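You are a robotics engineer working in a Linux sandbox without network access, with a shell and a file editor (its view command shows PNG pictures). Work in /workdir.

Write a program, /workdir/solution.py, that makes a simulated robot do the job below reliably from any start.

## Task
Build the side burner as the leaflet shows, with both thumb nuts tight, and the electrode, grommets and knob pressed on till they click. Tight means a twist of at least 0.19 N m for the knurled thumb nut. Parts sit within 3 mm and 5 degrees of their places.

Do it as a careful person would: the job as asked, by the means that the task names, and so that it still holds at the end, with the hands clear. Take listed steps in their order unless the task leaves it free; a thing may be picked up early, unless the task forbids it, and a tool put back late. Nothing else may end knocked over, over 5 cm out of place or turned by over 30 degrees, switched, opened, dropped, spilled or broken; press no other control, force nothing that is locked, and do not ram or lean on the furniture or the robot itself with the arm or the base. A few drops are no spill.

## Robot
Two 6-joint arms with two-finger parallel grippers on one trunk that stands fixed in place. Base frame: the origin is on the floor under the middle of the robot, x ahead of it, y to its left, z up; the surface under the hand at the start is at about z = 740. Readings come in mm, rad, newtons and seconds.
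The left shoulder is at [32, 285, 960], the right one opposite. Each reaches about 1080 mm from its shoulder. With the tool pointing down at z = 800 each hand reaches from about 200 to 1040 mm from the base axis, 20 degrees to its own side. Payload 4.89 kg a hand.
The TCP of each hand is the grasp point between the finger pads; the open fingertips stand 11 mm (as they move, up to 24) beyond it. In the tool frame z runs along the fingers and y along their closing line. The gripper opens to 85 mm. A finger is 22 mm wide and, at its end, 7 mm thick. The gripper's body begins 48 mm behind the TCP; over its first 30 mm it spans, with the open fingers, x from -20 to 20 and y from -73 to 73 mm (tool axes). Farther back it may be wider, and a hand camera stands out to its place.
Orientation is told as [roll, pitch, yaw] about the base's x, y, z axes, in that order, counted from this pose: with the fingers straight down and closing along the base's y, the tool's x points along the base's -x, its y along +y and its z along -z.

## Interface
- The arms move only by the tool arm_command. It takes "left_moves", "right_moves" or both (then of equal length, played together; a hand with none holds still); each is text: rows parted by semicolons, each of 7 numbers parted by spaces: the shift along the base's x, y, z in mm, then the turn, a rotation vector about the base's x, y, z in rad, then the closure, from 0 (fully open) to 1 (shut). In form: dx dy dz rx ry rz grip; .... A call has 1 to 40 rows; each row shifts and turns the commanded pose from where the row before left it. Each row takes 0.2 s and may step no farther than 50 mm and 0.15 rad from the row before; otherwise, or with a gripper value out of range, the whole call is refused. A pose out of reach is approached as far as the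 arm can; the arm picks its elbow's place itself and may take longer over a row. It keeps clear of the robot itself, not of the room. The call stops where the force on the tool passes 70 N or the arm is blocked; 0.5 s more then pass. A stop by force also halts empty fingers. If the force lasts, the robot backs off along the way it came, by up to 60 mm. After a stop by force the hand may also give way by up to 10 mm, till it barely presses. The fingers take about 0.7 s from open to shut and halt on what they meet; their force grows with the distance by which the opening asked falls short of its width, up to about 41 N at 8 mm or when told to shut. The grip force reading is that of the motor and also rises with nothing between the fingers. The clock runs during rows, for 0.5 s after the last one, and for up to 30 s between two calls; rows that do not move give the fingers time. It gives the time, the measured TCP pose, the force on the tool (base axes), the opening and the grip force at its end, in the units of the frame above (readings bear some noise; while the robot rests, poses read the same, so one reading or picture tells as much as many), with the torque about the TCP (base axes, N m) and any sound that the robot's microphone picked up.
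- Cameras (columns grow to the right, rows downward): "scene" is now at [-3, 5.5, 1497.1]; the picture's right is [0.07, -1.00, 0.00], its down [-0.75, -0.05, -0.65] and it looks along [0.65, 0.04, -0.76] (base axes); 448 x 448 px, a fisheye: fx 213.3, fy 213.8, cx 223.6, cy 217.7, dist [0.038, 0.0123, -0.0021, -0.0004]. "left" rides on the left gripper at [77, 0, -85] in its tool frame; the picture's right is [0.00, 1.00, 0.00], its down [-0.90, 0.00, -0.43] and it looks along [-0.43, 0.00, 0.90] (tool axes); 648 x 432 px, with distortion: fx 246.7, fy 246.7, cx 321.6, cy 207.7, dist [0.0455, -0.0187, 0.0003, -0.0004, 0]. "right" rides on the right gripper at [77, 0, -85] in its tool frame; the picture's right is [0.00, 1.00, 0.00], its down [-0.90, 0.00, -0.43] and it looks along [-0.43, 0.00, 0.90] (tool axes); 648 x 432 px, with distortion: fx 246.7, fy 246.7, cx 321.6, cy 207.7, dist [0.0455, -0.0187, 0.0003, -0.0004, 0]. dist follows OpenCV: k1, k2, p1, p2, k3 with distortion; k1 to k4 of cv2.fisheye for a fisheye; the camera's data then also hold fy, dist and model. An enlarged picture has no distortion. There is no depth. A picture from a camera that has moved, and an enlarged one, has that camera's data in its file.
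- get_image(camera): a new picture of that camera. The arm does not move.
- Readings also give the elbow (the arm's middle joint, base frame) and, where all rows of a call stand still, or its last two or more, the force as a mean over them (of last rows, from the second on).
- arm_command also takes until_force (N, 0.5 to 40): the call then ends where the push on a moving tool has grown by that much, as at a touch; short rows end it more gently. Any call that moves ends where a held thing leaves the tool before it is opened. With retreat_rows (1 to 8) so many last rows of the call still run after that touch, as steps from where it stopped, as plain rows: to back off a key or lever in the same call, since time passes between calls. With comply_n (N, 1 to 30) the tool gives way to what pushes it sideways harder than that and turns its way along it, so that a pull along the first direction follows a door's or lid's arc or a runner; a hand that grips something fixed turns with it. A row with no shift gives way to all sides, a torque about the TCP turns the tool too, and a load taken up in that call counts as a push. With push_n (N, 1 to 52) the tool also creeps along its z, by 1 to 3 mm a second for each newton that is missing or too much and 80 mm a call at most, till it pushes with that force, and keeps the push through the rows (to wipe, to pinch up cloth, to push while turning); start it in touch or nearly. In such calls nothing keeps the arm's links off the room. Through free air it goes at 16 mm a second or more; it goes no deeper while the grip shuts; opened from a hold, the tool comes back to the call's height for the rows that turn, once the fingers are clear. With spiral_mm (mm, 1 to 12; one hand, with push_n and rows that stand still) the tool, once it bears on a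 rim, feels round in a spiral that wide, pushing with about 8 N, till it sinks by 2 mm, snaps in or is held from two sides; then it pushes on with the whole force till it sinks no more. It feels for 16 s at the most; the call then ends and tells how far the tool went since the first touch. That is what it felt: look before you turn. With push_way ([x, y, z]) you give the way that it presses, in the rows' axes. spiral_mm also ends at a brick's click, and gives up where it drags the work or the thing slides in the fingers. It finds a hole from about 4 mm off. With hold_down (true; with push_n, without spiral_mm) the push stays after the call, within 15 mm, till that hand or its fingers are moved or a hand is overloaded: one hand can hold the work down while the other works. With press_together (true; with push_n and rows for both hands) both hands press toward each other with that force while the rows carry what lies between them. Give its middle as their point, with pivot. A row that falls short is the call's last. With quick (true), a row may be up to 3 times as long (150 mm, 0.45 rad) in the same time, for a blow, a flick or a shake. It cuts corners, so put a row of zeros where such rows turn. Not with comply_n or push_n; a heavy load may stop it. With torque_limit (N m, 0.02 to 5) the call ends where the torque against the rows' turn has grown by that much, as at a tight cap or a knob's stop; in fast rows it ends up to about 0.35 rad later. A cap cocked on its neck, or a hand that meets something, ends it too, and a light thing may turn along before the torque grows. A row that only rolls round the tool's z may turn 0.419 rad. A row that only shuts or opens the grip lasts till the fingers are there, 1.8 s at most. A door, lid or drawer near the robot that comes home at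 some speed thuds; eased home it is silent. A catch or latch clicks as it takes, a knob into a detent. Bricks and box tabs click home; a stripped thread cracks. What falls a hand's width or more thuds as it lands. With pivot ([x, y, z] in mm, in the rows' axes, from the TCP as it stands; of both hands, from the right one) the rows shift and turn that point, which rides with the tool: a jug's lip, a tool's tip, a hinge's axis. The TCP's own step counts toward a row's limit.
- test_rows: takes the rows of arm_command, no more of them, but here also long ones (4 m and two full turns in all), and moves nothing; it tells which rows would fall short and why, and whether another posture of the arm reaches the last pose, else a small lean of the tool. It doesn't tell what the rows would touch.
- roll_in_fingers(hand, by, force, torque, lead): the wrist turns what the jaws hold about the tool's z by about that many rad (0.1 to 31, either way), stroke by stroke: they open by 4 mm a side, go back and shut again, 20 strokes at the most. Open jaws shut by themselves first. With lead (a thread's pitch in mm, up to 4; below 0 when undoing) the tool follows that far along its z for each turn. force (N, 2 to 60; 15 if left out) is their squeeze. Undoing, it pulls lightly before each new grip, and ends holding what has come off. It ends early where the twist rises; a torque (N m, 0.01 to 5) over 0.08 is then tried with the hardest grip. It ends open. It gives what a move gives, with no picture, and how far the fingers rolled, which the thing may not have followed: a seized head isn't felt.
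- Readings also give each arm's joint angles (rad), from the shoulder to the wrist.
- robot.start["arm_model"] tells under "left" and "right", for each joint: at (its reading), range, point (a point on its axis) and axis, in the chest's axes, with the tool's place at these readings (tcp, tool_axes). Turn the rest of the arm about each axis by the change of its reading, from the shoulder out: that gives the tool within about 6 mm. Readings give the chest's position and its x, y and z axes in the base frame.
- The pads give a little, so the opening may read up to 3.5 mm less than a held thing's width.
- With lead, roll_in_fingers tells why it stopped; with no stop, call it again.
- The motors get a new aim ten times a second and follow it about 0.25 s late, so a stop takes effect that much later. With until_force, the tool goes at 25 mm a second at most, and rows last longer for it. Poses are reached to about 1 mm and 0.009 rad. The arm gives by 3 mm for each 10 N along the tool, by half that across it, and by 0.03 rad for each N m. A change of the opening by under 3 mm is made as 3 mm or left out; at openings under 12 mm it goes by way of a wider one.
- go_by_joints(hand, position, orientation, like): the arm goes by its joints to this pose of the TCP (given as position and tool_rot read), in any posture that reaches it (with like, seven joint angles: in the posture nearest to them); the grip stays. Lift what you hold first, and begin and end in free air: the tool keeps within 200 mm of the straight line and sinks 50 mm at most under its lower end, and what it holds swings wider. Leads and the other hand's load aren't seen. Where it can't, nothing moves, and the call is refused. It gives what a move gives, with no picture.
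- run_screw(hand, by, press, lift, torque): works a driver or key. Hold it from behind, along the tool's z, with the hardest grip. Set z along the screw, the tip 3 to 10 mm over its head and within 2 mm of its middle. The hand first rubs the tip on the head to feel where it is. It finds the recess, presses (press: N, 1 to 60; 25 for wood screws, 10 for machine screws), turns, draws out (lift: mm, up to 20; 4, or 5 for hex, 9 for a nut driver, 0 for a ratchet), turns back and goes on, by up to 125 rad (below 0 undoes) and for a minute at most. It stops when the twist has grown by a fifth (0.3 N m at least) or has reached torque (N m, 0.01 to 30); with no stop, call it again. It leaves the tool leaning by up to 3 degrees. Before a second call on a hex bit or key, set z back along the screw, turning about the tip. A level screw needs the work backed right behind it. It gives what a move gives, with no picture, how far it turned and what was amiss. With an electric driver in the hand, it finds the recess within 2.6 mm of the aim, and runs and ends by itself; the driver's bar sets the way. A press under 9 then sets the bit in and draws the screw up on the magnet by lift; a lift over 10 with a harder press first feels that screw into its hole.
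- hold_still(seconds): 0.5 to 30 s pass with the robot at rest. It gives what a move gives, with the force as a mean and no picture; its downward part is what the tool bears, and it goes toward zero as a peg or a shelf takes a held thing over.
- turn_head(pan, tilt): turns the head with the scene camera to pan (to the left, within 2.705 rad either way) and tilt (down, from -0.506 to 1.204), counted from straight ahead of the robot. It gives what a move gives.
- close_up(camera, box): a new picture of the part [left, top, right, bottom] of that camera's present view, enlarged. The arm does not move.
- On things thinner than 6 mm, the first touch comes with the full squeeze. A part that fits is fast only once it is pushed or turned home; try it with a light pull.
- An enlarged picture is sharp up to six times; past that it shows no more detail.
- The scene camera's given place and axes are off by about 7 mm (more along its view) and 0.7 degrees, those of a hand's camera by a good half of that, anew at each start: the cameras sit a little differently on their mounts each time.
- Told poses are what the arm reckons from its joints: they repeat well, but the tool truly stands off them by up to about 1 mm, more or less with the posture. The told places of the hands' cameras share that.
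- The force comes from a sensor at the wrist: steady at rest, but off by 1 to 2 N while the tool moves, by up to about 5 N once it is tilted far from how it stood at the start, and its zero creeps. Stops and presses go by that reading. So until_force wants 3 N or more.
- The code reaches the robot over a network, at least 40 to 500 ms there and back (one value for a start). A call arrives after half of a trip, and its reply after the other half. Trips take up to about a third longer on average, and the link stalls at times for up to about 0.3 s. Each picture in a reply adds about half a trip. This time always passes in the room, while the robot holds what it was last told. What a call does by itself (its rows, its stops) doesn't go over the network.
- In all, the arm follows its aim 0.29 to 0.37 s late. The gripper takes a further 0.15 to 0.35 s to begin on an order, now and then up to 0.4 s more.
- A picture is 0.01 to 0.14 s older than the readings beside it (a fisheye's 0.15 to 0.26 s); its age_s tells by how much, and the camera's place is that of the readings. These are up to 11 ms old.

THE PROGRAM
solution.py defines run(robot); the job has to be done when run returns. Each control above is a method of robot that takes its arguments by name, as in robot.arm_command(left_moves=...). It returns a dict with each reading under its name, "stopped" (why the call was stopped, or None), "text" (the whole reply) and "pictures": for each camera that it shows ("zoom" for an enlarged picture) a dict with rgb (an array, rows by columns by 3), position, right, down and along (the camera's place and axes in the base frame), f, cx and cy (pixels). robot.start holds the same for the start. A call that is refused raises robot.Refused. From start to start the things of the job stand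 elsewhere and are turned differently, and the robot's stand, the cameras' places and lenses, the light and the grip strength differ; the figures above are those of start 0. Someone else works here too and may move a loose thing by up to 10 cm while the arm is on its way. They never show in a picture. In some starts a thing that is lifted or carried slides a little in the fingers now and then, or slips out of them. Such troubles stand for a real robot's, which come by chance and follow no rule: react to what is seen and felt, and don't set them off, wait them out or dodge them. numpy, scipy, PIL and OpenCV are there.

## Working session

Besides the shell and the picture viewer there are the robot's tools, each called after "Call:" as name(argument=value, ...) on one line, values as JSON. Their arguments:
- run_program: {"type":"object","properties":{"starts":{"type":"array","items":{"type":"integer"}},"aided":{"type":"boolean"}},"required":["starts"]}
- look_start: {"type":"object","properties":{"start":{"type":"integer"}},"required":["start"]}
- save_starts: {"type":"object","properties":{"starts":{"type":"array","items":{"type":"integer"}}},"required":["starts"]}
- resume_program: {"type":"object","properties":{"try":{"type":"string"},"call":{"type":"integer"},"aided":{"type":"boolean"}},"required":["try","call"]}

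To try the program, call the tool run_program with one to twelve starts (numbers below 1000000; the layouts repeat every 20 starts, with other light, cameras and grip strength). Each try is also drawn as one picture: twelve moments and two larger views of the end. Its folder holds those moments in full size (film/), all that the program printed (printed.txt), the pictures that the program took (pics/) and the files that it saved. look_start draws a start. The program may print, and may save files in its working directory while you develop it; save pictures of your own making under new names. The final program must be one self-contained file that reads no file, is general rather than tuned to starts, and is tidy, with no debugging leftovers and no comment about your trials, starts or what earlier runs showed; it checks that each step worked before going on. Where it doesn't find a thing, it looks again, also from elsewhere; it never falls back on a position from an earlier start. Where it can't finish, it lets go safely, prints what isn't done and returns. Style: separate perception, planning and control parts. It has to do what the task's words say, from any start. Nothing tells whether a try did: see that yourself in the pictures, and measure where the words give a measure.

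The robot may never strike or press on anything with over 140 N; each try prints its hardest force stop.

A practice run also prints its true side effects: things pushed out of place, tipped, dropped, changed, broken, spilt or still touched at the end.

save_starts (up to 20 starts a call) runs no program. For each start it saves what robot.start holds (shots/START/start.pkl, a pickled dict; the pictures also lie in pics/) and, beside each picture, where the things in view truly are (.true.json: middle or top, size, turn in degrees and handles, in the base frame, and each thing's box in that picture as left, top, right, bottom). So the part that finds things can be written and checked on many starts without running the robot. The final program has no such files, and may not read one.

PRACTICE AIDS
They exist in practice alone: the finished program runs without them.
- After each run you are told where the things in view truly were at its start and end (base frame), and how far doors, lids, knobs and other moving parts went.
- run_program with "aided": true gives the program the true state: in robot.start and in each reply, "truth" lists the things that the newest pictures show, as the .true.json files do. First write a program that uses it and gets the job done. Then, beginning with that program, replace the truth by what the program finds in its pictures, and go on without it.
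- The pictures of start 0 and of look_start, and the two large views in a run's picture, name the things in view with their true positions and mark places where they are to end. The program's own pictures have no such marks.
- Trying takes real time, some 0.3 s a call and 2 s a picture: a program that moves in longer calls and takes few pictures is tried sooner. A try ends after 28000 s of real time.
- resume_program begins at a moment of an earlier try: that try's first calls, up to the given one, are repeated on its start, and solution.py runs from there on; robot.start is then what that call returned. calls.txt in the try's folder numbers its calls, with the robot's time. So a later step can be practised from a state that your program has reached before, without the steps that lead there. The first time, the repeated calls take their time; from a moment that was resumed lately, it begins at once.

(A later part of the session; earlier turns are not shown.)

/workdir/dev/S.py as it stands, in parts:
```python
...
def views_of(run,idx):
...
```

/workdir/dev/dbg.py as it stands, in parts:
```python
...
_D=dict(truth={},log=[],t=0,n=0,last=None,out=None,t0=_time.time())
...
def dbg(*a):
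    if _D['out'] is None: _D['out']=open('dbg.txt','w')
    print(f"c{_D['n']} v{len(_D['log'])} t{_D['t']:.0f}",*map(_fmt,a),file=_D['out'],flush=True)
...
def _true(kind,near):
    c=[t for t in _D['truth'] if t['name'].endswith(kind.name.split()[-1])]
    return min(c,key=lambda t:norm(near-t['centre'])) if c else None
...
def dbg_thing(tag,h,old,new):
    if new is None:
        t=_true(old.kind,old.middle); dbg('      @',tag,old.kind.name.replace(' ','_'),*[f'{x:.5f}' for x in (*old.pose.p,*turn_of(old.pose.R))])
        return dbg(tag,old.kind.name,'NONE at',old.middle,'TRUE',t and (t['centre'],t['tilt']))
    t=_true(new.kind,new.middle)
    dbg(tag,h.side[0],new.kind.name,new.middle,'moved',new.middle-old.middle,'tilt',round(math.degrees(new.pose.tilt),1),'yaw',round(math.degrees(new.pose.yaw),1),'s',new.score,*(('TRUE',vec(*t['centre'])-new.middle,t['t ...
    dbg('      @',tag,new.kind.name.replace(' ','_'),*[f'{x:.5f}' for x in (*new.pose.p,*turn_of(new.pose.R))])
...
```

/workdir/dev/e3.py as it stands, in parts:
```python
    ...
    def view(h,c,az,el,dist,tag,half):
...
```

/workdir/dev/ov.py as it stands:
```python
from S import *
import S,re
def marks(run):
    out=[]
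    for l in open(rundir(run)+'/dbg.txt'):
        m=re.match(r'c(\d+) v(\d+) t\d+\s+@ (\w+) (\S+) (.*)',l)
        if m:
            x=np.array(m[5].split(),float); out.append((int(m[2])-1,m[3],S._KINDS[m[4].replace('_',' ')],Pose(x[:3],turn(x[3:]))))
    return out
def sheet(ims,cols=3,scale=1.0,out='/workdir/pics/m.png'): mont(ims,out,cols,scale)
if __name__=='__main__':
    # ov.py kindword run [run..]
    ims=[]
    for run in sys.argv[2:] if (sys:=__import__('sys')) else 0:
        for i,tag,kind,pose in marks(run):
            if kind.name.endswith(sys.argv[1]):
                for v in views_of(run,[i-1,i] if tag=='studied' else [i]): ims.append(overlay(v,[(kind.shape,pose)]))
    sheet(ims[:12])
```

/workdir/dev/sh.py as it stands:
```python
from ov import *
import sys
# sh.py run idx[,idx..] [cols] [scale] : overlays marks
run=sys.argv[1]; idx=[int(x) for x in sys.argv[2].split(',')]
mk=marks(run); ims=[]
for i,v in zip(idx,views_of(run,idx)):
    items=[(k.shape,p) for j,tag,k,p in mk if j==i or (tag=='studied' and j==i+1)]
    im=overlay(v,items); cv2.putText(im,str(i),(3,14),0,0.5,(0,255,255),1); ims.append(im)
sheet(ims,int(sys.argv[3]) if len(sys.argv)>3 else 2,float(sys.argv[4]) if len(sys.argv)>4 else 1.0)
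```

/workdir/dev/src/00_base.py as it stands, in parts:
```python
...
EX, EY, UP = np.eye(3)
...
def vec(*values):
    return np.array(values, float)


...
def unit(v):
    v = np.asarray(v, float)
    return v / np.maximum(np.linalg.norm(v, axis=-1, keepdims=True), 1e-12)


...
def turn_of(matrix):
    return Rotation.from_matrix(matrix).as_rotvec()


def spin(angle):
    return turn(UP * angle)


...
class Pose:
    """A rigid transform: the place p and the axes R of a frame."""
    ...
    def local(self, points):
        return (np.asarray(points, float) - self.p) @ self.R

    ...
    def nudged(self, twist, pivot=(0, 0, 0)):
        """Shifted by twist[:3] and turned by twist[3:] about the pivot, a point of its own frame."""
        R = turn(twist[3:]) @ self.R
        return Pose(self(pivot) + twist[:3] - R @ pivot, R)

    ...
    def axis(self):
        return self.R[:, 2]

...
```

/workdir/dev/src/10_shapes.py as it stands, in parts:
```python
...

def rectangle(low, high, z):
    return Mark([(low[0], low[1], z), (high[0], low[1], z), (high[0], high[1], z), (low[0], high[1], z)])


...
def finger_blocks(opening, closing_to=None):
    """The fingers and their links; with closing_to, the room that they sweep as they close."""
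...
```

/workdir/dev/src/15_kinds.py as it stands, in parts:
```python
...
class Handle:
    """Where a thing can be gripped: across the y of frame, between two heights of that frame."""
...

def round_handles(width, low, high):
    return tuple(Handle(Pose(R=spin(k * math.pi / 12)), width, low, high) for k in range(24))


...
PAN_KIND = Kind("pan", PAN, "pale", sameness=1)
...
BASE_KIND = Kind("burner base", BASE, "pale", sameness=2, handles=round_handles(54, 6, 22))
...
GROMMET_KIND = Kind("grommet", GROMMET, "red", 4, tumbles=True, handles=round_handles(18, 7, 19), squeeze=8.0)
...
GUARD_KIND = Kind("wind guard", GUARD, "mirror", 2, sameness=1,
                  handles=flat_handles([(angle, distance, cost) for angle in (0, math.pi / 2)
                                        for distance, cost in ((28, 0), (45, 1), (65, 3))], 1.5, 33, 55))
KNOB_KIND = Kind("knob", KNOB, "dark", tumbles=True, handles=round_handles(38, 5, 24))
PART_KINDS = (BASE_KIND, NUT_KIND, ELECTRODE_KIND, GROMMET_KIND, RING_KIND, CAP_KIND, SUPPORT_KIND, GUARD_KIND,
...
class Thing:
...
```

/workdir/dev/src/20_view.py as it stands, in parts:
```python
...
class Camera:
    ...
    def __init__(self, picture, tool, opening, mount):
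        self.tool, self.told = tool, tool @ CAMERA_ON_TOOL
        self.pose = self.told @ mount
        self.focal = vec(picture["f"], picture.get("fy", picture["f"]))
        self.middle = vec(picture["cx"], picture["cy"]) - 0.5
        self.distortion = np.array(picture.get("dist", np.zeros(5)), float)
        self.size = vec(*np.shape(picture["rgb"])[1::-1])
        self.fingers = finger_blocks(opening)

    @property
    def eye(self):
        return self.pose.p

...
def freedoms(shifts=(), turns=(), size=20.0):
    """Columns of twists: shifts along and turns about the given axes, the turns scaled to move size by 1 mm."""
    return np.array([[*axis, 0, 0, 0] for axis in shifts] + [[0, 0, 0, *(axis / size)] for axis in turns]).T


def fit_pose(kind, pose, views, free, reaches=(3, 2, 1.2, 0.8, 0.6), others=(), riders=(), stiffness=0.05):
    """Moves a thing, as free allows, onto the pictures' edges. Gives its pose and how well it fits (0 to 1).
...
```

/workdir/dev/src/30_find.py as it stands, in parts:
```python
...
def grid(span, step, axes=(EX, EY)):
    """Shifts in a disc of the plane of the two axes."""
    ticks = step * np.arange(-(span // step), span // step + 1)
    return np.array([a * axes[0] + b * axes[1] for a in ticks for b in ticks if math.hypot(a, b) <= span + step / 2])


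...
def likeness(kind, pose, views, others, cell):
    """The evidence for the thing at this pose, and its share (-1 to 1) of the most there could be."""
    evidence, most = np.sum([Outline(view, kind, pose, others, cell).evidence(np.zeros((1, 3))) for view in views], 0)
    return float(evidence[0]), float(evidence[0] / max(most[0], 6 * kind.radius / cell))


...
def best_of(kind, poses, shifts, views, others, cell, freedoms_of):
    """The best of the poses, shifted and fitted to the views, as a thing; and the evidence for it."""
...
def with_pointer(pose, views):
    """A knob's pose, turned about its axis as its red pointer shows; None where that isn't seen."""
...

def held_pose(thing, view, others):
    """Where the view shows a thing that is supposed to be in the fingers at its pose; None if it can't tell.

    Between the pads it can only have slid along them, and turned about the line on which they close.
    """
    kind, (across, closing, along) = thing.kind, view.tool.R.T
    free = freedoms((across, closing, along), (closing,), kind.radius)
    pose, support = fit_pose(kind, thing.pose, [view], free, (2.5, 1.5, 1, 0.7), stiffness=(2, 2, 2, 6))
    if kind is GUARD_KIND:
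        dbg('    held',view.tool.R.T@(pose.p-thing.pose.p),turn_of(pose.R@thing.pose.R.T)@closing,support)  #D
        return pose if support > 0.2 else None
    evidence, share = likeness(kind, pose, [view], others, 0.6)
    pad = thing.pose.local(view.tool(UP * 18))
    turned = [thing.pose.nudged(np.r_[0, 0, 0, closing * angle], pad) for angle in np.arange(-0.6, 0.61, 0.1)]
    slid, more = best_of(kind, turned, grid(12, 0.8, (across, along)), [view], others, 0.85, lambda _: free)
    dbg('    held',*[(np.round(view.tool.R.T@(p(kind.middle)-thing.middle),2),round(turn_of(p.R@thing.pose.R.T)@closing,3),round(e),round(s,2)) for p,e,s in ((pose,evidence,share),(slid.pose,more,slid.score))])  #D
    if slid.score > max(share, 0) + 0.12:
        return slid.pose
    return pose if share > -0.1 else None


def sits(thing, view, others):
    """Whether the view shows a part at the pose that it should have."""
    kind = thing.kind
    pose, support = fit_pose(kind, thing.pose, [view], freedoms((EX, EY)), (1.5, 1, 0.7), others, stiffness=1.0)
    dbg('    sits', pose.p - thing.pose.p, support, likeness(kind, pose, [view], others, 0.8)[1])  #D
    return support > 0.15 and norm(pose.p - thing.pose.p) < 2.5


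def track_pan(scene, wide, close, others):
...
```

View /workdir/pics/m.png

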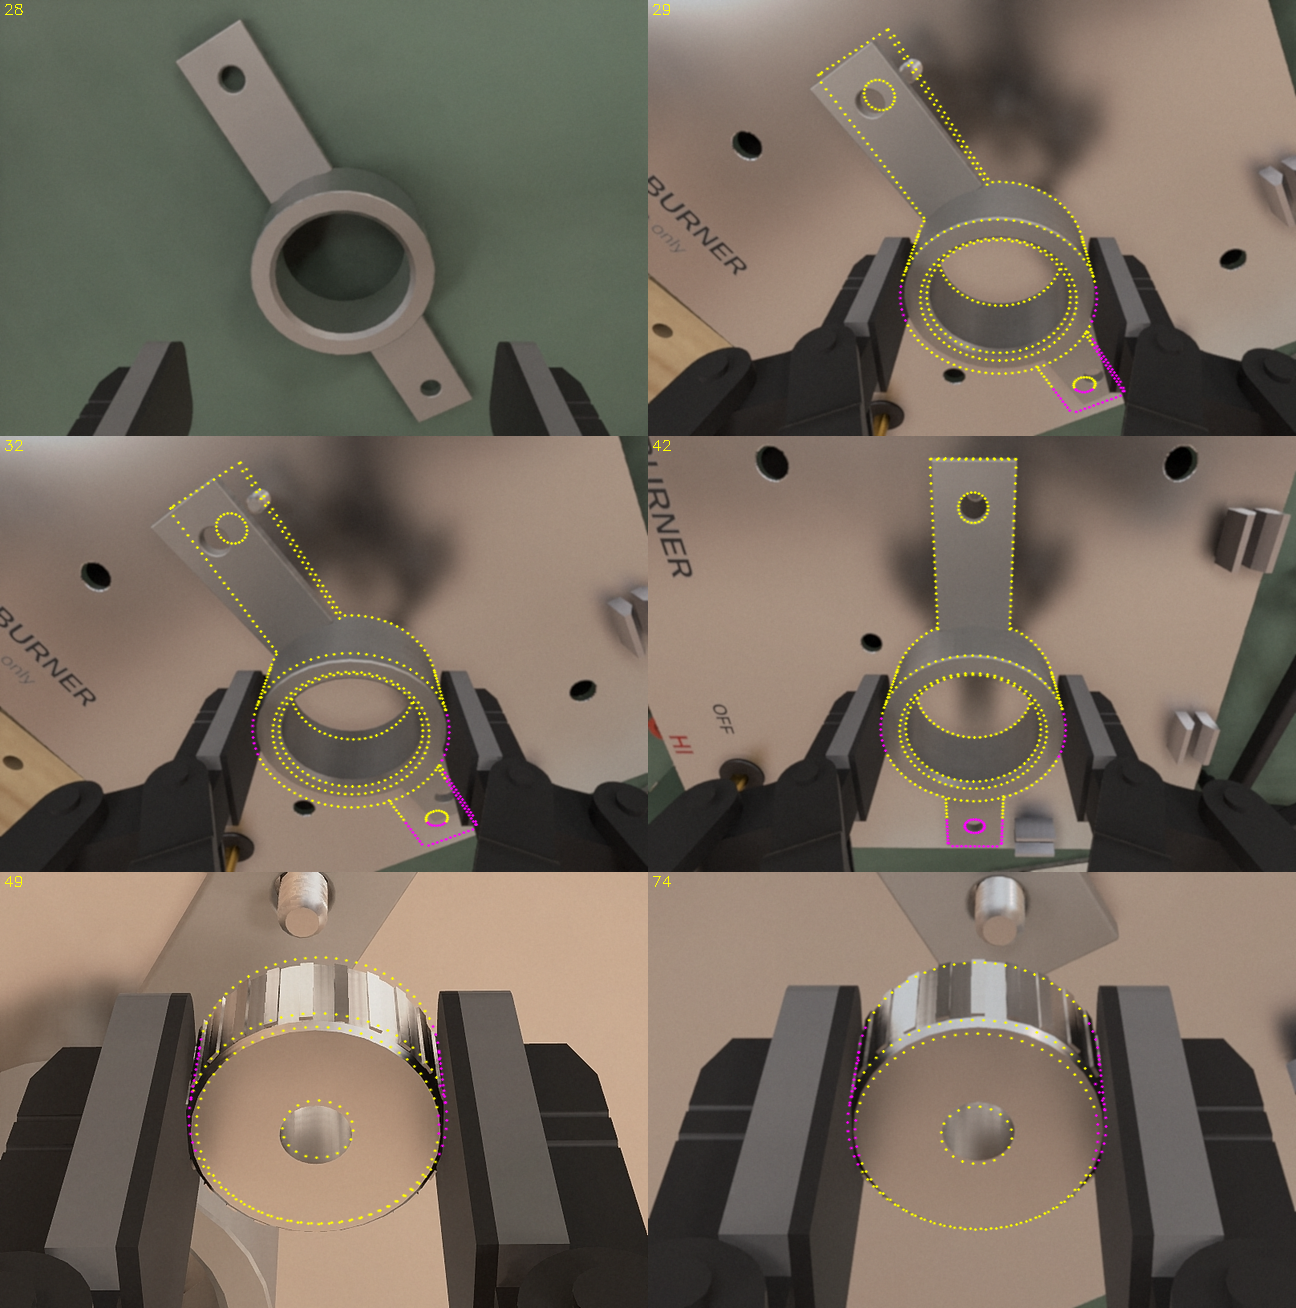

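```bash
cd /workdir/dev; W=200 ./lg 019_start102 | grep "held\|TROUB\|touched\|spiral\|sits" | cut -c1-170; python sh.py 019_start113 164,166,169,137
```

```text
c66 v30 t132     held ([-0.2 0.4 0.8] 0.005 311 0.27) ([-0.2 0.4 0.8] 0.012 346 0.31)
c66 v30 t132 held l burner base [717.4 91.9 834.0] moved [0.3 0.3 -0.8] tilt 0.5 yaw 87.8 s 1. TRUE [0.6 0.0621 1.0] 0 88. (823. 846.)
c69 v32 t137 touched l d [-0.021 0.3 -1.0] r [0.00162 0.00168 0.000746] F [-0.7 0.3 0.3] w 52. g [34.2]
c72 v33 t140     sits [-0.6 0.7 0.0] 0.488 -0.001
c83 v37 t157     held ([-0.1 0.5 -1.2] -0.033 -44 -0.14) ([-1.6 0.5 -9.0] -0.476 -16 -0.04)
c83 v37 t157 held thumb nut NONE at [716.2 153.0 831.1] TRUE ((718. 153. 831.) 1)
c86 v39 t161 touched l d [0.0844 -0.0917 5.9] r [-0.00219 -0.00205 0.0] F [0.3 -0.4 0.7] w 24.8 g [37.1]
c92 v40 t332     sits [0.069 -0.4 0.0] 0.546 -0.242
c104 v44 t357     held ([-0.2 -0.2 -1.1] -0.039 -52 -0.16) ([0.08 -0.2 -1.5] -0.034 -48 -0.15)
c104 v44 t357 held thumb nut NONE at [713.9 29.7 831.1] TRUE ((714. 30. 831.) 1)
c107 v46 t360 touched r d [0.1 -0.3 5.7] r [0.0 0.0 -0.009] F [-0.5 1.3 0.0] w 24.4 g [36.4]
c113 v47 t530     sits [-0.074 -0.6 0.0] 0.611 -0.298
c124 v51 t559     held ([-0.2 -0.2 -0.2] 0.008 202 0.59) ([-0.01 -0.2 -0.4] 0.011 202 0.59)
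c124 v51 t559 held r electrode [379.5 -59.5 771.8] moved [0.2 0.0861 0.2] tilt 90.7 yaw -119.8 s 1. TRUE [-0.5 -0.5 0.2] 90 152. (765. 778.)
c143 v57 t603     held ([-0.3 0.4 0.3] -0.017 -7 -0.03) ([-6.5 0.2 10.6] 0.242 17 0.07)
c143 v57 t603 held l electrode [673.3 94.1 832.1] moved [0.5 0.2 -0.1] tilt 0.9 yaw -17. s 1. TRUE [0.7 0.9 -0.0944] 1 165. (812. 852.)
c146 v59 t607 touched l d [0.3 -0.2 1.3] r [-0.00319 -0.00343 0.00094] F [0.5 -0.1 2.9] w 12. g [36.5]
c152 v60 t616     sits [0.3 -0.00541 0.0] 0.605 0.283
c163 v64 t634     held ([-0.4 -0.4 0.6] 0.027 207 0.51) ([-4.3 0.8 6.5] 0.094 223 0.56)
c163 v64 t634 held l grommet [647.2 162.2 820.9] moved [0.2 -0.5 -0.6] tilt 1.2 yaw 28.2 s 1. TRUE [0.8 1.8 1.1] 0 78. (812. 831.)
c166 v66 t639 touched l d [0.3 -0.1 0.8] r [0.0 0.00246 -0.0] F [1.2 -0.9 2.3] w 18. g [36.6]
c173 v67 t649     sits [-0.0387 0.4 0.0] 0.764 0.747
c185 v71 t674     held ([-0.3 0.4 0.9] 0.04 193 0.54) ([-3.5 -0.7 5.6] 0.047 232 0.67)
c185 v71 t674 held r grommet [645.8 24.6 816.3] moved [3.0 1.9 -5.6] tilt 2.9 yaw 13.7 s 1. TRUE [-2.8 -1.6 4.7] 1 111. (811. 831.)
c188 v73 t678 touched r d [1.7 0.4 1.7] r [0.0023 -0.002 -0.000857] F [0.9 1.4 1.1] w 16.4 g [28.1]
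c195 v74 t689     sits [0.5 0.5 0.0] 0.783 0.781
c206 v78 t707     held ([-0.7 -0.8 0.8] 0.034 189 0.51) ([-4.0 -0.02 5.8] 0.05 209 0.56)
c206 v78 t707 held r grommet [784.3 18.4 821.5] moved [1.0 -0.4 -0.8] tilt 1.9 yaw 13.1 s 1. TRUE [-0.3 0.6 0.5] 0 -157. (812. 831.)
c209 v80 t712 touched r d [0.1 -0.0915 1.4] r [-0.00325 0.00417 -0.00201] F [-0.1 1.1 0.8] w 18. g [36.4]
c216 v81 t722     sits [0.3 -0.046 0.0] 0.783 0.766
c232 v87 t755     held ([-0.3 -0.7 0.7] 0.026 198 0.5) ([-3.6 -0.3 5.5] 0.045 214 0.55)
c232 v87 t755 held l grommet [787.9 159.0 821.0] moved [0.1 -0.7 -0.7] tilt 1.4 yaw 43.1 s 1. TRUE [1.1 1.0 -0.0371] 1 -65. (812. 831.)
c235 v89 t759 touched l d [-0.1 -0.7 0.9] r [-0.00289 0.00286 -0.0] F [0.0 -1.1 2.4] w 18. g [33.4]
c243 v90 t771     sits [-0.2 0.0723 0.0] 0.784 0.757
c254 v94 t789     held ([0.2 0.6 -0.2] 0.007 781 0.52) ([0.1 0.6 -0.2] 0. 803 0.54)
c254 v94 t789 held l flame ring [716.3 90.3 843.0] moved [0.1 0.6 0.2] tilt 0.6 yaw -1.1 s 1. TRUE [0.7 -0.3 0.00552] 1 26. (833. 852.)
c257 v96 t793 touched l d [0.0909 0.3 -0.1] r [0.00318 -0.00302 -0.000973] F [0.1 -0.7 1.5] w 58. g [36.5]
c260 v97 t796     sits [-0.0642 0.2 0.0] 0.732 0.602
c271 v101 t815     held ([-0.5 0.4 0.5] 0.007 941 0.71) ([-0.4 0.4 0.4] 0.008 941 0.71)
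c271 v101 t815 held l burner cap [714.2 89.8 852.3] moved [0.6 0.0952 -0.5] tilt 0.3 yaw -46.7 s 1. TRUE [0.8 0.2 0.7] 0 -77. (845. 861.)
c274 v103 t820 touched l d [-0.0935 0.2 -0.2] r [-0.0 -0.000734 0.0] F [0.1 -0.6 1.0] w 58. g [36.5]
c277 v104 t823     sits [-0.5 -0.3 0.0] 0.717 0.776
c288 v108 t843     held ([2.4 0.07 -1.7] 0.007 1799 0.41) ([2.1 0.2 3.4] 0.086 3314 0.53)
c288 v108 t843 held l pan support [712.8 93.5 847.8] moved [-1.3 1.7 -3.3] tilt 5.3 yaw -1.1 s 1. TRUE [0.2 0.5 0.2] 6 179. (809. 886.)
c291 v110 t848 touched l d [0.4 -0.1 -0.3] r [-0.00256 -0.00528 -0.00129] F [-0.3 -1.9 -3.0] w 6. g [36.3]
c294 v111 t851     sits [0.2 0.3 0.0] 0.419 0.469
c306 v115 t880     held [0.00309 0.00794 0.00542] 0. 0.402
c306 v115 t880 held r wind guard [759.2 26.7 851.7] moved [0.0 0.00793 0.0] tilt 0.3 yaw 88.6 s 1. TRUE [1.8 -1.7 -0.7] 0 178. (823. 879.)
c309 v117 t885 touched r d [0.6 0.3 0.3] r [-0.00209 0.0035 0.00212] F [-1.1 1.2 0.1] w 2.8 g [32.2]
c312 v118 t888     sits [0.8 0.3 0.0] 0.402 -0.038
c323 v122 t911     held [-0.4 -0.2 -0.4] -0.001 0.311
c323 v122 t911 held r wind guard [764.2 152.0 851.9] moved [0.2 -0.2 0.4] tilt 0.3 yaw 177.9 s 1. TRUE [0.8 1.0 0.0845] 0 -92. (824. 880.)
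c326 v124 t916 touched r d [-0.0254 0.2 0.3] r [-0.00445 -0.00384 0.00511] F [-0.9 0.8 -0.1] w 2.8 g [31.7]
c329 v125 t920     sits [0.8 -0.0967 0.0] 0.308 0.236
c340 v129 t941     held ([0.06 -0.2 -0.4] 0.013 628 0.5) ([-0.05 -0.2 -0.2] 0.014 658 0.53)
c340 v129 t941 held r knob [595.9 19.8 842.1] moved [-0.0101 -0.2 0.4] tilt 0.5 yaw -91.4 s 1. TRUE [0.1 0.2 -0.0601] 0 -92. (829. 856.)
c343 v131 t946 touched r d [0.8 -0.2 12.1] r [-0.000619 0.00191 0.00353] F [-1.9 0.5 0.7] w 37.2 g [36.7]
c344 v131 t952    ~ arm_ push_n=10.0 spiral_mm=3.5 the right went: [-0.7, -0.7, 0.2] | stopped in row 5 (right hand): SANK; the commanded pose is now the measured one
c344 v131 t952 spiral r d [-0.3 -0.9 1.2] r [0.0041 -0.0145 -0.00345] F [-0.2 1.4 1.1] w 37.2 g [37.1]
c351 v132 t962     sits [0.0717 -0.1 0.0] 0.533 0.59
```

View /workdir/pics/m.png

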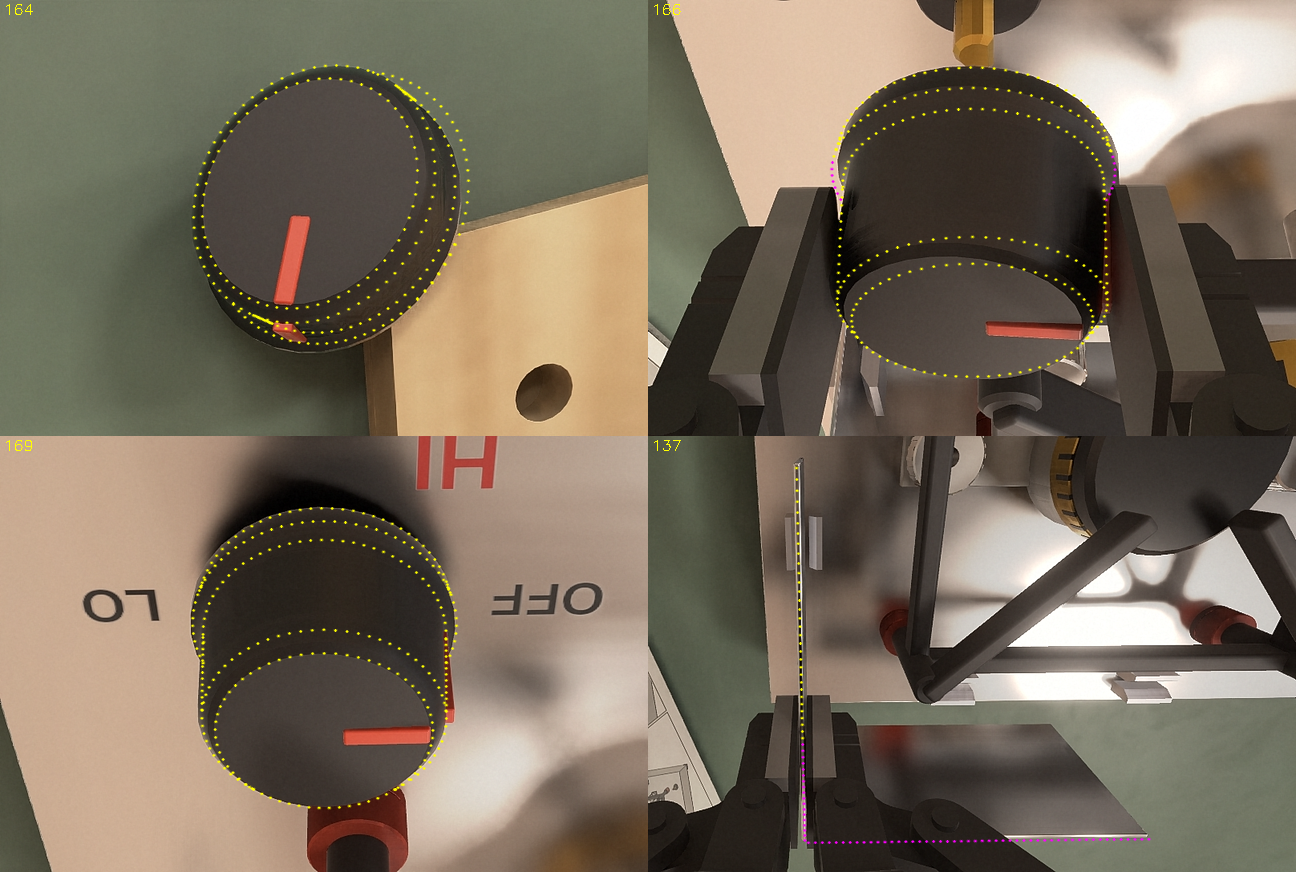

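```bash
cd /workdir/dev; python sh.py 019_start102 63,70,77,56,107,121
```

```text
(no output)
```

View /workdir/pics/m.png

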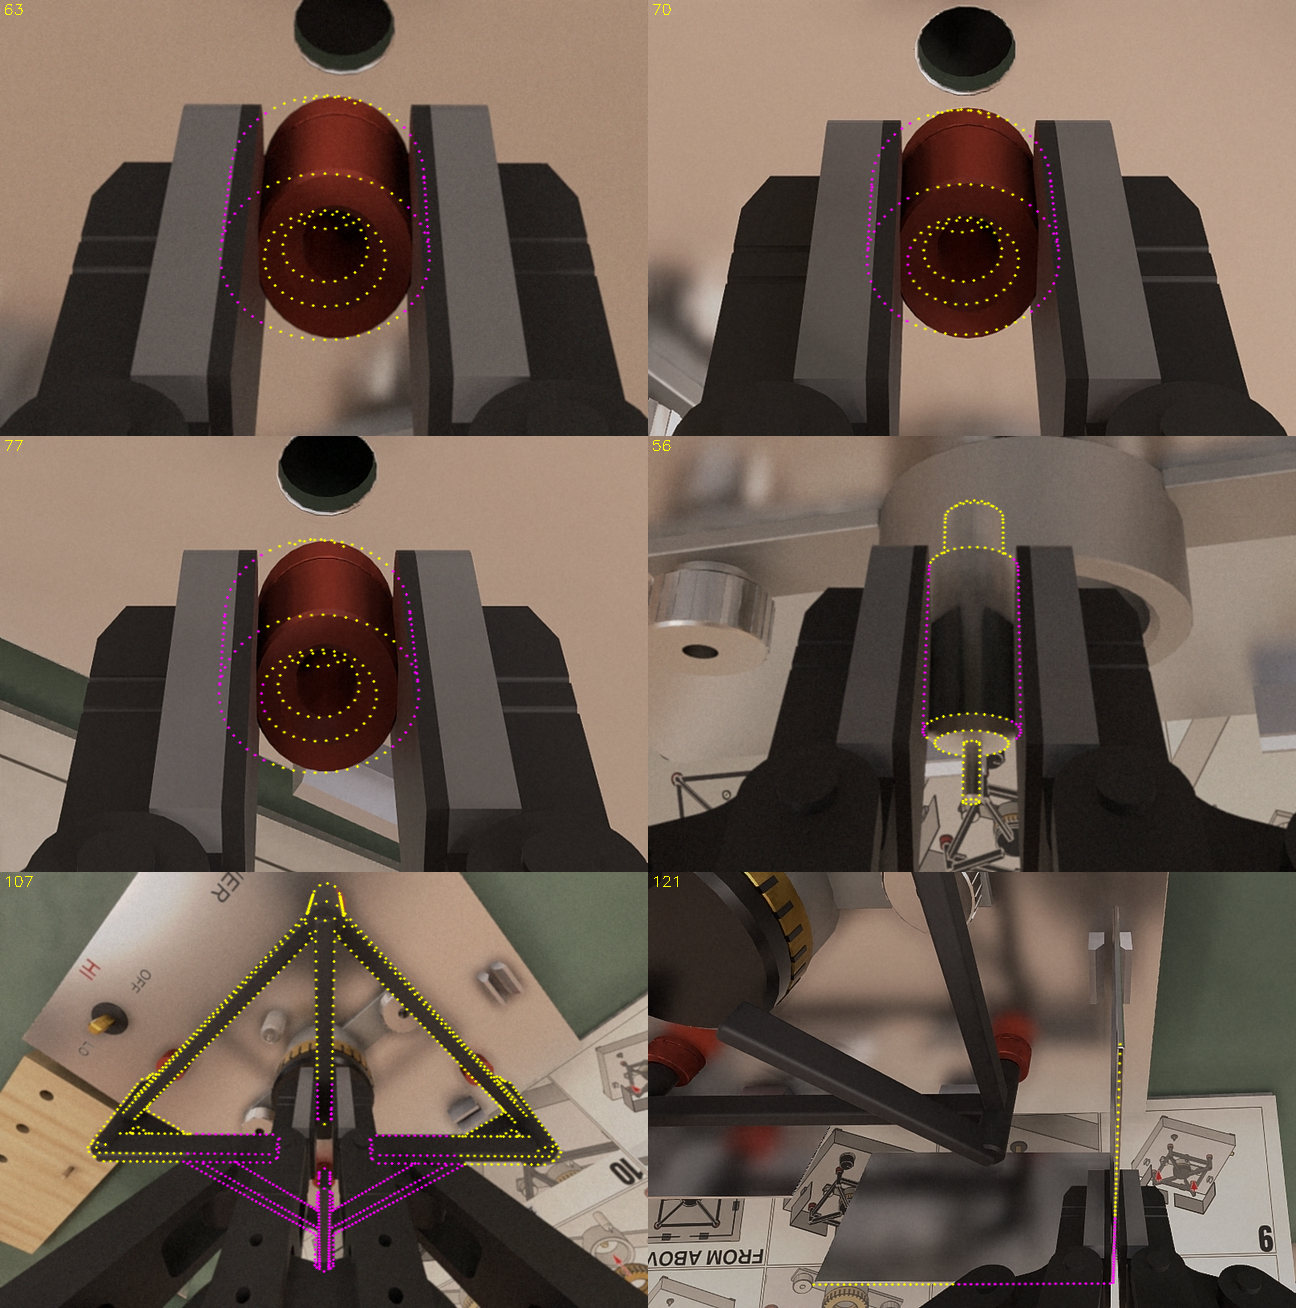

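```bash
cd /workdir/dev; python - <<'E'
p='src/10_shapes.py'; s=open(p).read()
s=s.replace('''def rectangle(low, high, z):''','''class Squashed:
    """A shape that is squeezed to a share of its width along a direction."""

    def __init__(self, shape, direction, share):
        self.shape, self.pitch, self.line_width = shape, shape.pitch, shape.line_width
        self.squeeze = np.eye(3) - (1 - share) * np.outer(direction, direction)
        self.relax, self.skin = np.linalg.inv(self.squeeze), shape.skin @ self.squeeze

    def hides(self, points, eye):
        return self.shape.hides(points @ self.relax, eye @ self.relax)

    def edges(self, eye):
        points, tangents = self.shape.edges(eye @ self.relax)
        return points @ self.squeeze, unit(tangents @ self.squeeze)


def rectangle(low, high, z):''')
open(p,'w').write(s)

p='src/15_kinds.py'; s=open(p).read()
s=s.replace('''def round_handles(width, low, high):
    return tuple(Handle(Pose(R=spin(k * math.pi / 12)), width, low, high) for k in range(24))
''','''def round_handles(width, low, high, rib_cost=0.0):
    """Handles all round a turned part; rib_cost is for those that put a pad on a rib on its x axis."""
    return tuple(Handle(Pose(R=spin(angle)), width, low, high, cost=rib_cost * (abs(math.sin(angle)) > 0.8))
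                 for angle in np.arange(24) * math.pi / 12)
''')
s=s.replace("handles=round_handles(38, 5, 24))","handles=round_handles(38, 5, 24, rib_cost=4.0))")
open(p,'w').write(s)

p='src/20_view.py'; s=open(p).read()
s=s.replace("        self.fingers = finger_blocks(opening)\n","        self.opening, self.fingers = opening, finger_blocks(opening)\n")
open(p,'w').write(s)

p='src/30_find.py'; s=open(p).read()
a=s.index("def held_pose("); b=s.index("def sits(")
s=s[:a]+'''def held_pose(thing, view, others):
    """Where the view shows a thing that is supposed to be in the fingers at its pose; None if it can't tell.

    Between the pads it can only have slid along them, and turned about its axis or the line on which they close.
    """
    kind, (across, closing, along) = thing.kind, view.tool.R.T
    if kind is GROMMET_KIND:
        kind = replace(kind, shape=Squashed(kind.shape, closing @ thing.pose.R, view.opening / kind.handles[0].width))
    rolls = np.arange(-0.24, 0.25, 0.08) if kind is BASE_KIND else [0.0]
    turns = (closing, thing.pose.axis) if kind is BASE_KIND else (closing,)
    free = freedoms((across, closing, along), turns, kind.radius)
    pose, support = fit_pose(kind, thing.pose, [view], free, (2.5, 1.5, 1, 0.7), stiffness=(2, 2, 2, 6, 1)[:len(free.T)])
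    pad = thing.pose.local(view.tool(UP * 18))
    turned = [thing.pose.nudged(np.r_[0, 0, 0, closing * angle], pad) @ Pose(R=spin(roll))
              for angle in np.arange(-0.6, 0.61, 0.1) for roll in rolls]
    if kind is GUARD_KIND:
        dbg('    held',view.tool.R.T@(pose.p-thing.pose.p),turn_of(pose.R@thing.pose.R.T)@closing,support)  #D
        return pose if support > 0.2 else None
    share = likeness(kind, pose, [view], others, 0.6)[1]
    slid, _ = best_of(kind, turned, grid(12, 0.8, (across, along)), [view], others, 0.85, lambda _: free)
    dbg('    held',support,*[(np.round(view.tool.R.T@(p(kind.middle)-thing.middle),2),np.round(view.tool.R.T@turn_of(p.R@thing.pose.R.T),2)[1:],round(s,2)) for p,s in ((pose,share),(slid.pose,slid.score))])  #D
    if slid.score > max(share, 0) + 0.12:
        pose = slid.pose
    elif share < -0.1 and support < 0.4:
        return None
    return (kind is KNOB_KIND and with_pointer(pose, [view])) or pose


'''+s[b:]
open(p,'w').write(s)

p='dbg.py'; s=open(p).read()
s=s.replace("t and (t['centre'],t['tilt']))","t and (t['centre'],t['tilt'],t['yaw']),'yaw',math.degrees(old.pose.yaw))")
open(p,'w').write(s)
E
cat > t12.py <<'E'
# replay held_pose on logged views, starting from the logged result perturbed back to nominal is not known -> use logged pose
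from ov import *
import S,sys
S.VERBOSE=True
for run in sys.argv[2:]:
    for i,tag,kind,pose in marks(run):
        if tag=='held' and kind.name.endswith(sys.argv[1]):
            v,=views_of(run,[i]); S._D['truth']=v.truth
            t0=time.time(); p=held_pose(Thing(kind,pose),v,[Thing(PAN_KIND,Pose((pose.p[0],pose.p[1],790)))])
            t=S._true(kind,pose.p)
            print(run,i,kind.name,p and (np.round(vec(*t['centre'])-p(kind.middle),1),round(math.degrees(p.tilt),1),round(math.degrees(p.yaw),1)),'true',t['tilt'],t['yaw'],round(time.time()-t0,1))
E
for k in base grommet knob nut; do python t12.py $k 019_start102 019_start113; done
```

```text
    held 0.589 ([0.02 -0.02 -0.0] [0.0 -0.0] 0.25) ([-0.01 -0.01 -0.01] [0.01 -0.0] 0.31)
019_start102 29 burner base (array([0.6, 0.1, 1. ]), 0.7, 88.0) true 0 88.0 2.1
    held 0.524 ([-0.8 0.2 2.4] [0.01 -0.06] 0.21) ([-0.9 0.2 2.4] [0.02 -0.06] 0.25)
019_start113 29 burner base (array([-0.3, -0.7,  0.5]), 0.3, -178.7) true 0 1.0 1.9
    held 0.234 ([-0.7 0.2 -0.7] [0.02 0.03] -0.39) ([-0.7 0.07 2.3] [0.09 -0.08] 0.21)
019_start113 32 burner base (array([ 0.3, -1.5,  0. ]), 5.3, -177.9) true 5 2.0 2.1
    held 0.238 ([-0.8 0.1 -0.3] [0.02 0.03] -0.39) ([-0.6 0.02 2.2] [0.09 -0.08] 0.24)
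019_start113 35 burner base (array([-0.1, -1.2,  0.3]), 5.0, -177.5) true 5 2.0 1.8
    held 0.397 ([0.7 0.01 -0.8] [0.02 0.01] 0.) ([9.9 -0.0 -4.4] [-0.6 0.01] 0.07)
019_start113 38 burner base (array([ 0.2, -1. ,  1.8]), 3.8, 155.6) true 4 -18.0 0.7
    held 0.602 ([-0.03 -0.1 0.04] [-0.0 0.01] 0.41) ([-0.1 -0.1 0.08] [0.0 0.01] 0.33)
019_start113 42 burner base (array([ 0.1, -1.1,  0.6]), 0.2, 177.4) true 1 -3.0 2.0
    held 0.709 ([-0.4 0.9 0.6] [0.0 0.0] 0.67) ([-1.3 0.9 2.0] [0.01 -0.0] 0.67)
019_start102 63 grommet (array([0.2, 1.1, 1.7]), 1.3, 28.2) true 0 78.0 0.4
    held 0.628 ([0.8 0.6 -1.2] [-0.01 -0.0] 0.68) ([2.7 0.5 -3.9] [-0.01 0.0] 0.7)
019_start102 70 grommet (array([-1.7, -1.5,  3.5]), 2.5, 13.7) true 1 111.0 0.4
    held 0.703 ([-0.4 0.7 0.5] [-0.0 0.0] 0.66) ([-1.5 0.8 2.1] [0.0 -0.0] 0.65)
019_start102 77 grommet (array([-0.4, -0.1,  1. ]), 1.6, 13.1) true 0 -157.0 0.4
    held 0.708 ([-0.4 1.0 0.6] [-0.0 0.0] 0.63) ([-1.4 0.9 2.0] [0.01 -0.0] 0.65)
019_start102 86 grommet (array([0.4, 0.1, 0.6]), 1.3, 43.1) true 1 -65.0 0.4
    held 0.731 ([0.3 -0.06 -0.3] [-0.02 -0.0] 0.64) ([0.5 -0.01 -0.6] [-0.02 -0.0] 0.64)
019_start113 88 grommet (array([-0.6,  0.3,  0.6]), 0.6, -77.0) true 0 8.0 0.4
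    held 0.714 ([-0.04 0.8 0.1] [0.0 0.0] 0.63) ([-0.3 0.8 0.6] [0.0 -0.0] 0.64)
019_start113 95 grommet (array([-0.3,  0.4,  1.3]), 2.7, 27.4) true 2 45.0 0.4
    held 0.646 ([0.2 0.5 -0.4] [-0.02 0.0] 0.59) ([0.5 0.6 -1.1] [-0.06 -0.0] 0.62)
019_start113 102 grommet (array([0.3, 0.6, 0.6]), 0.5, -32.1) true 1 140.0 0.4
    held 0.738 ([0.1 -0.4 -0.1] [-0.0 0.0] 0.75) ([0.2 -0.4 -0.1] [-0.0 -0.0] 0.75)
019_start113 109 grommet (array([ 0.2, -0.5,  1.2]), 3.9, 58.1) true 2 154.0 0.4
    held 0.625 ([-0.01 0.0 0.01] [0.0 0.0] 0.5) ([-0.1 0.01 0.1] [0.0 0.0] 0.5)
019_start102 128 knob (array([ 0.1,  0.1, -0.1]), 0.6, -92.2) true 0 -92.0 0.4
    held 0.506 ([-0.1 -0.05 0.1] [-0.01 0.0] 0.36) ([-0.7 -0.1 1.1] [-0.06 0.0] 0.41)
019_start113 166 knob (array([ 0.1,  1.4, -0.5]), 0.3, -10.7) true 5 -1.0 0.5
    held 0.642 ([-0.1 0.5 -1.2] [-0.03 -0.0] -0.14) ([-1.6 0.5 -9.0] [-0.5 -0.0] -0.05)
019_start102 36 thumb nut (array([ 1.3, -0.3, -1.3]), 1.7, -2.0) true 1 -14.0 0.4
    held 0.721 ([-0.2 -0.2 -1.1] [-0.04 -0.0] -0.16) ([0.08 -0.2 -1.5] [-0.03 -0.0] -0.15)
019_start102 43 thumb nut (array([-0.2,  0.3, -1.2]), 2.2, -1.3) true 1 -129.0 0.4
    held 0.7 ([0.01 -0.2 -1.2] [-0.03 0.0] -0.16) ([-0.9 -0.1 -11.5] [-0.6 0.0] -0.15)
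019_start113 49 thumb nut (array([ 0.4,  0.4, -1.5]), 1.8, 42.9) true 0 151.0 0.4
    held 0.785 ([-0.2 -0.0 0.3] [-0.0 -0.0] 0.) ([-13.9 0.4 -7.1] [-0.7 0.0] -0.02)
019_start113 70 thumb nut (array([ 1.2,  1. , -0.2]), 0.7, 30.1) true 1 -165.0 0.1
    held 0.63 ([0.4 0.09 -0.5] [-0.04 -0.0] -0.14) ([0.7 0.1 -0.8] [-0.04 -0.0] -0.14)
019_start113 74 thumb nut (array([ 0.5, -1.5, -0.1]), 2.1, -2.0) true 1 -167.0 0.4
```

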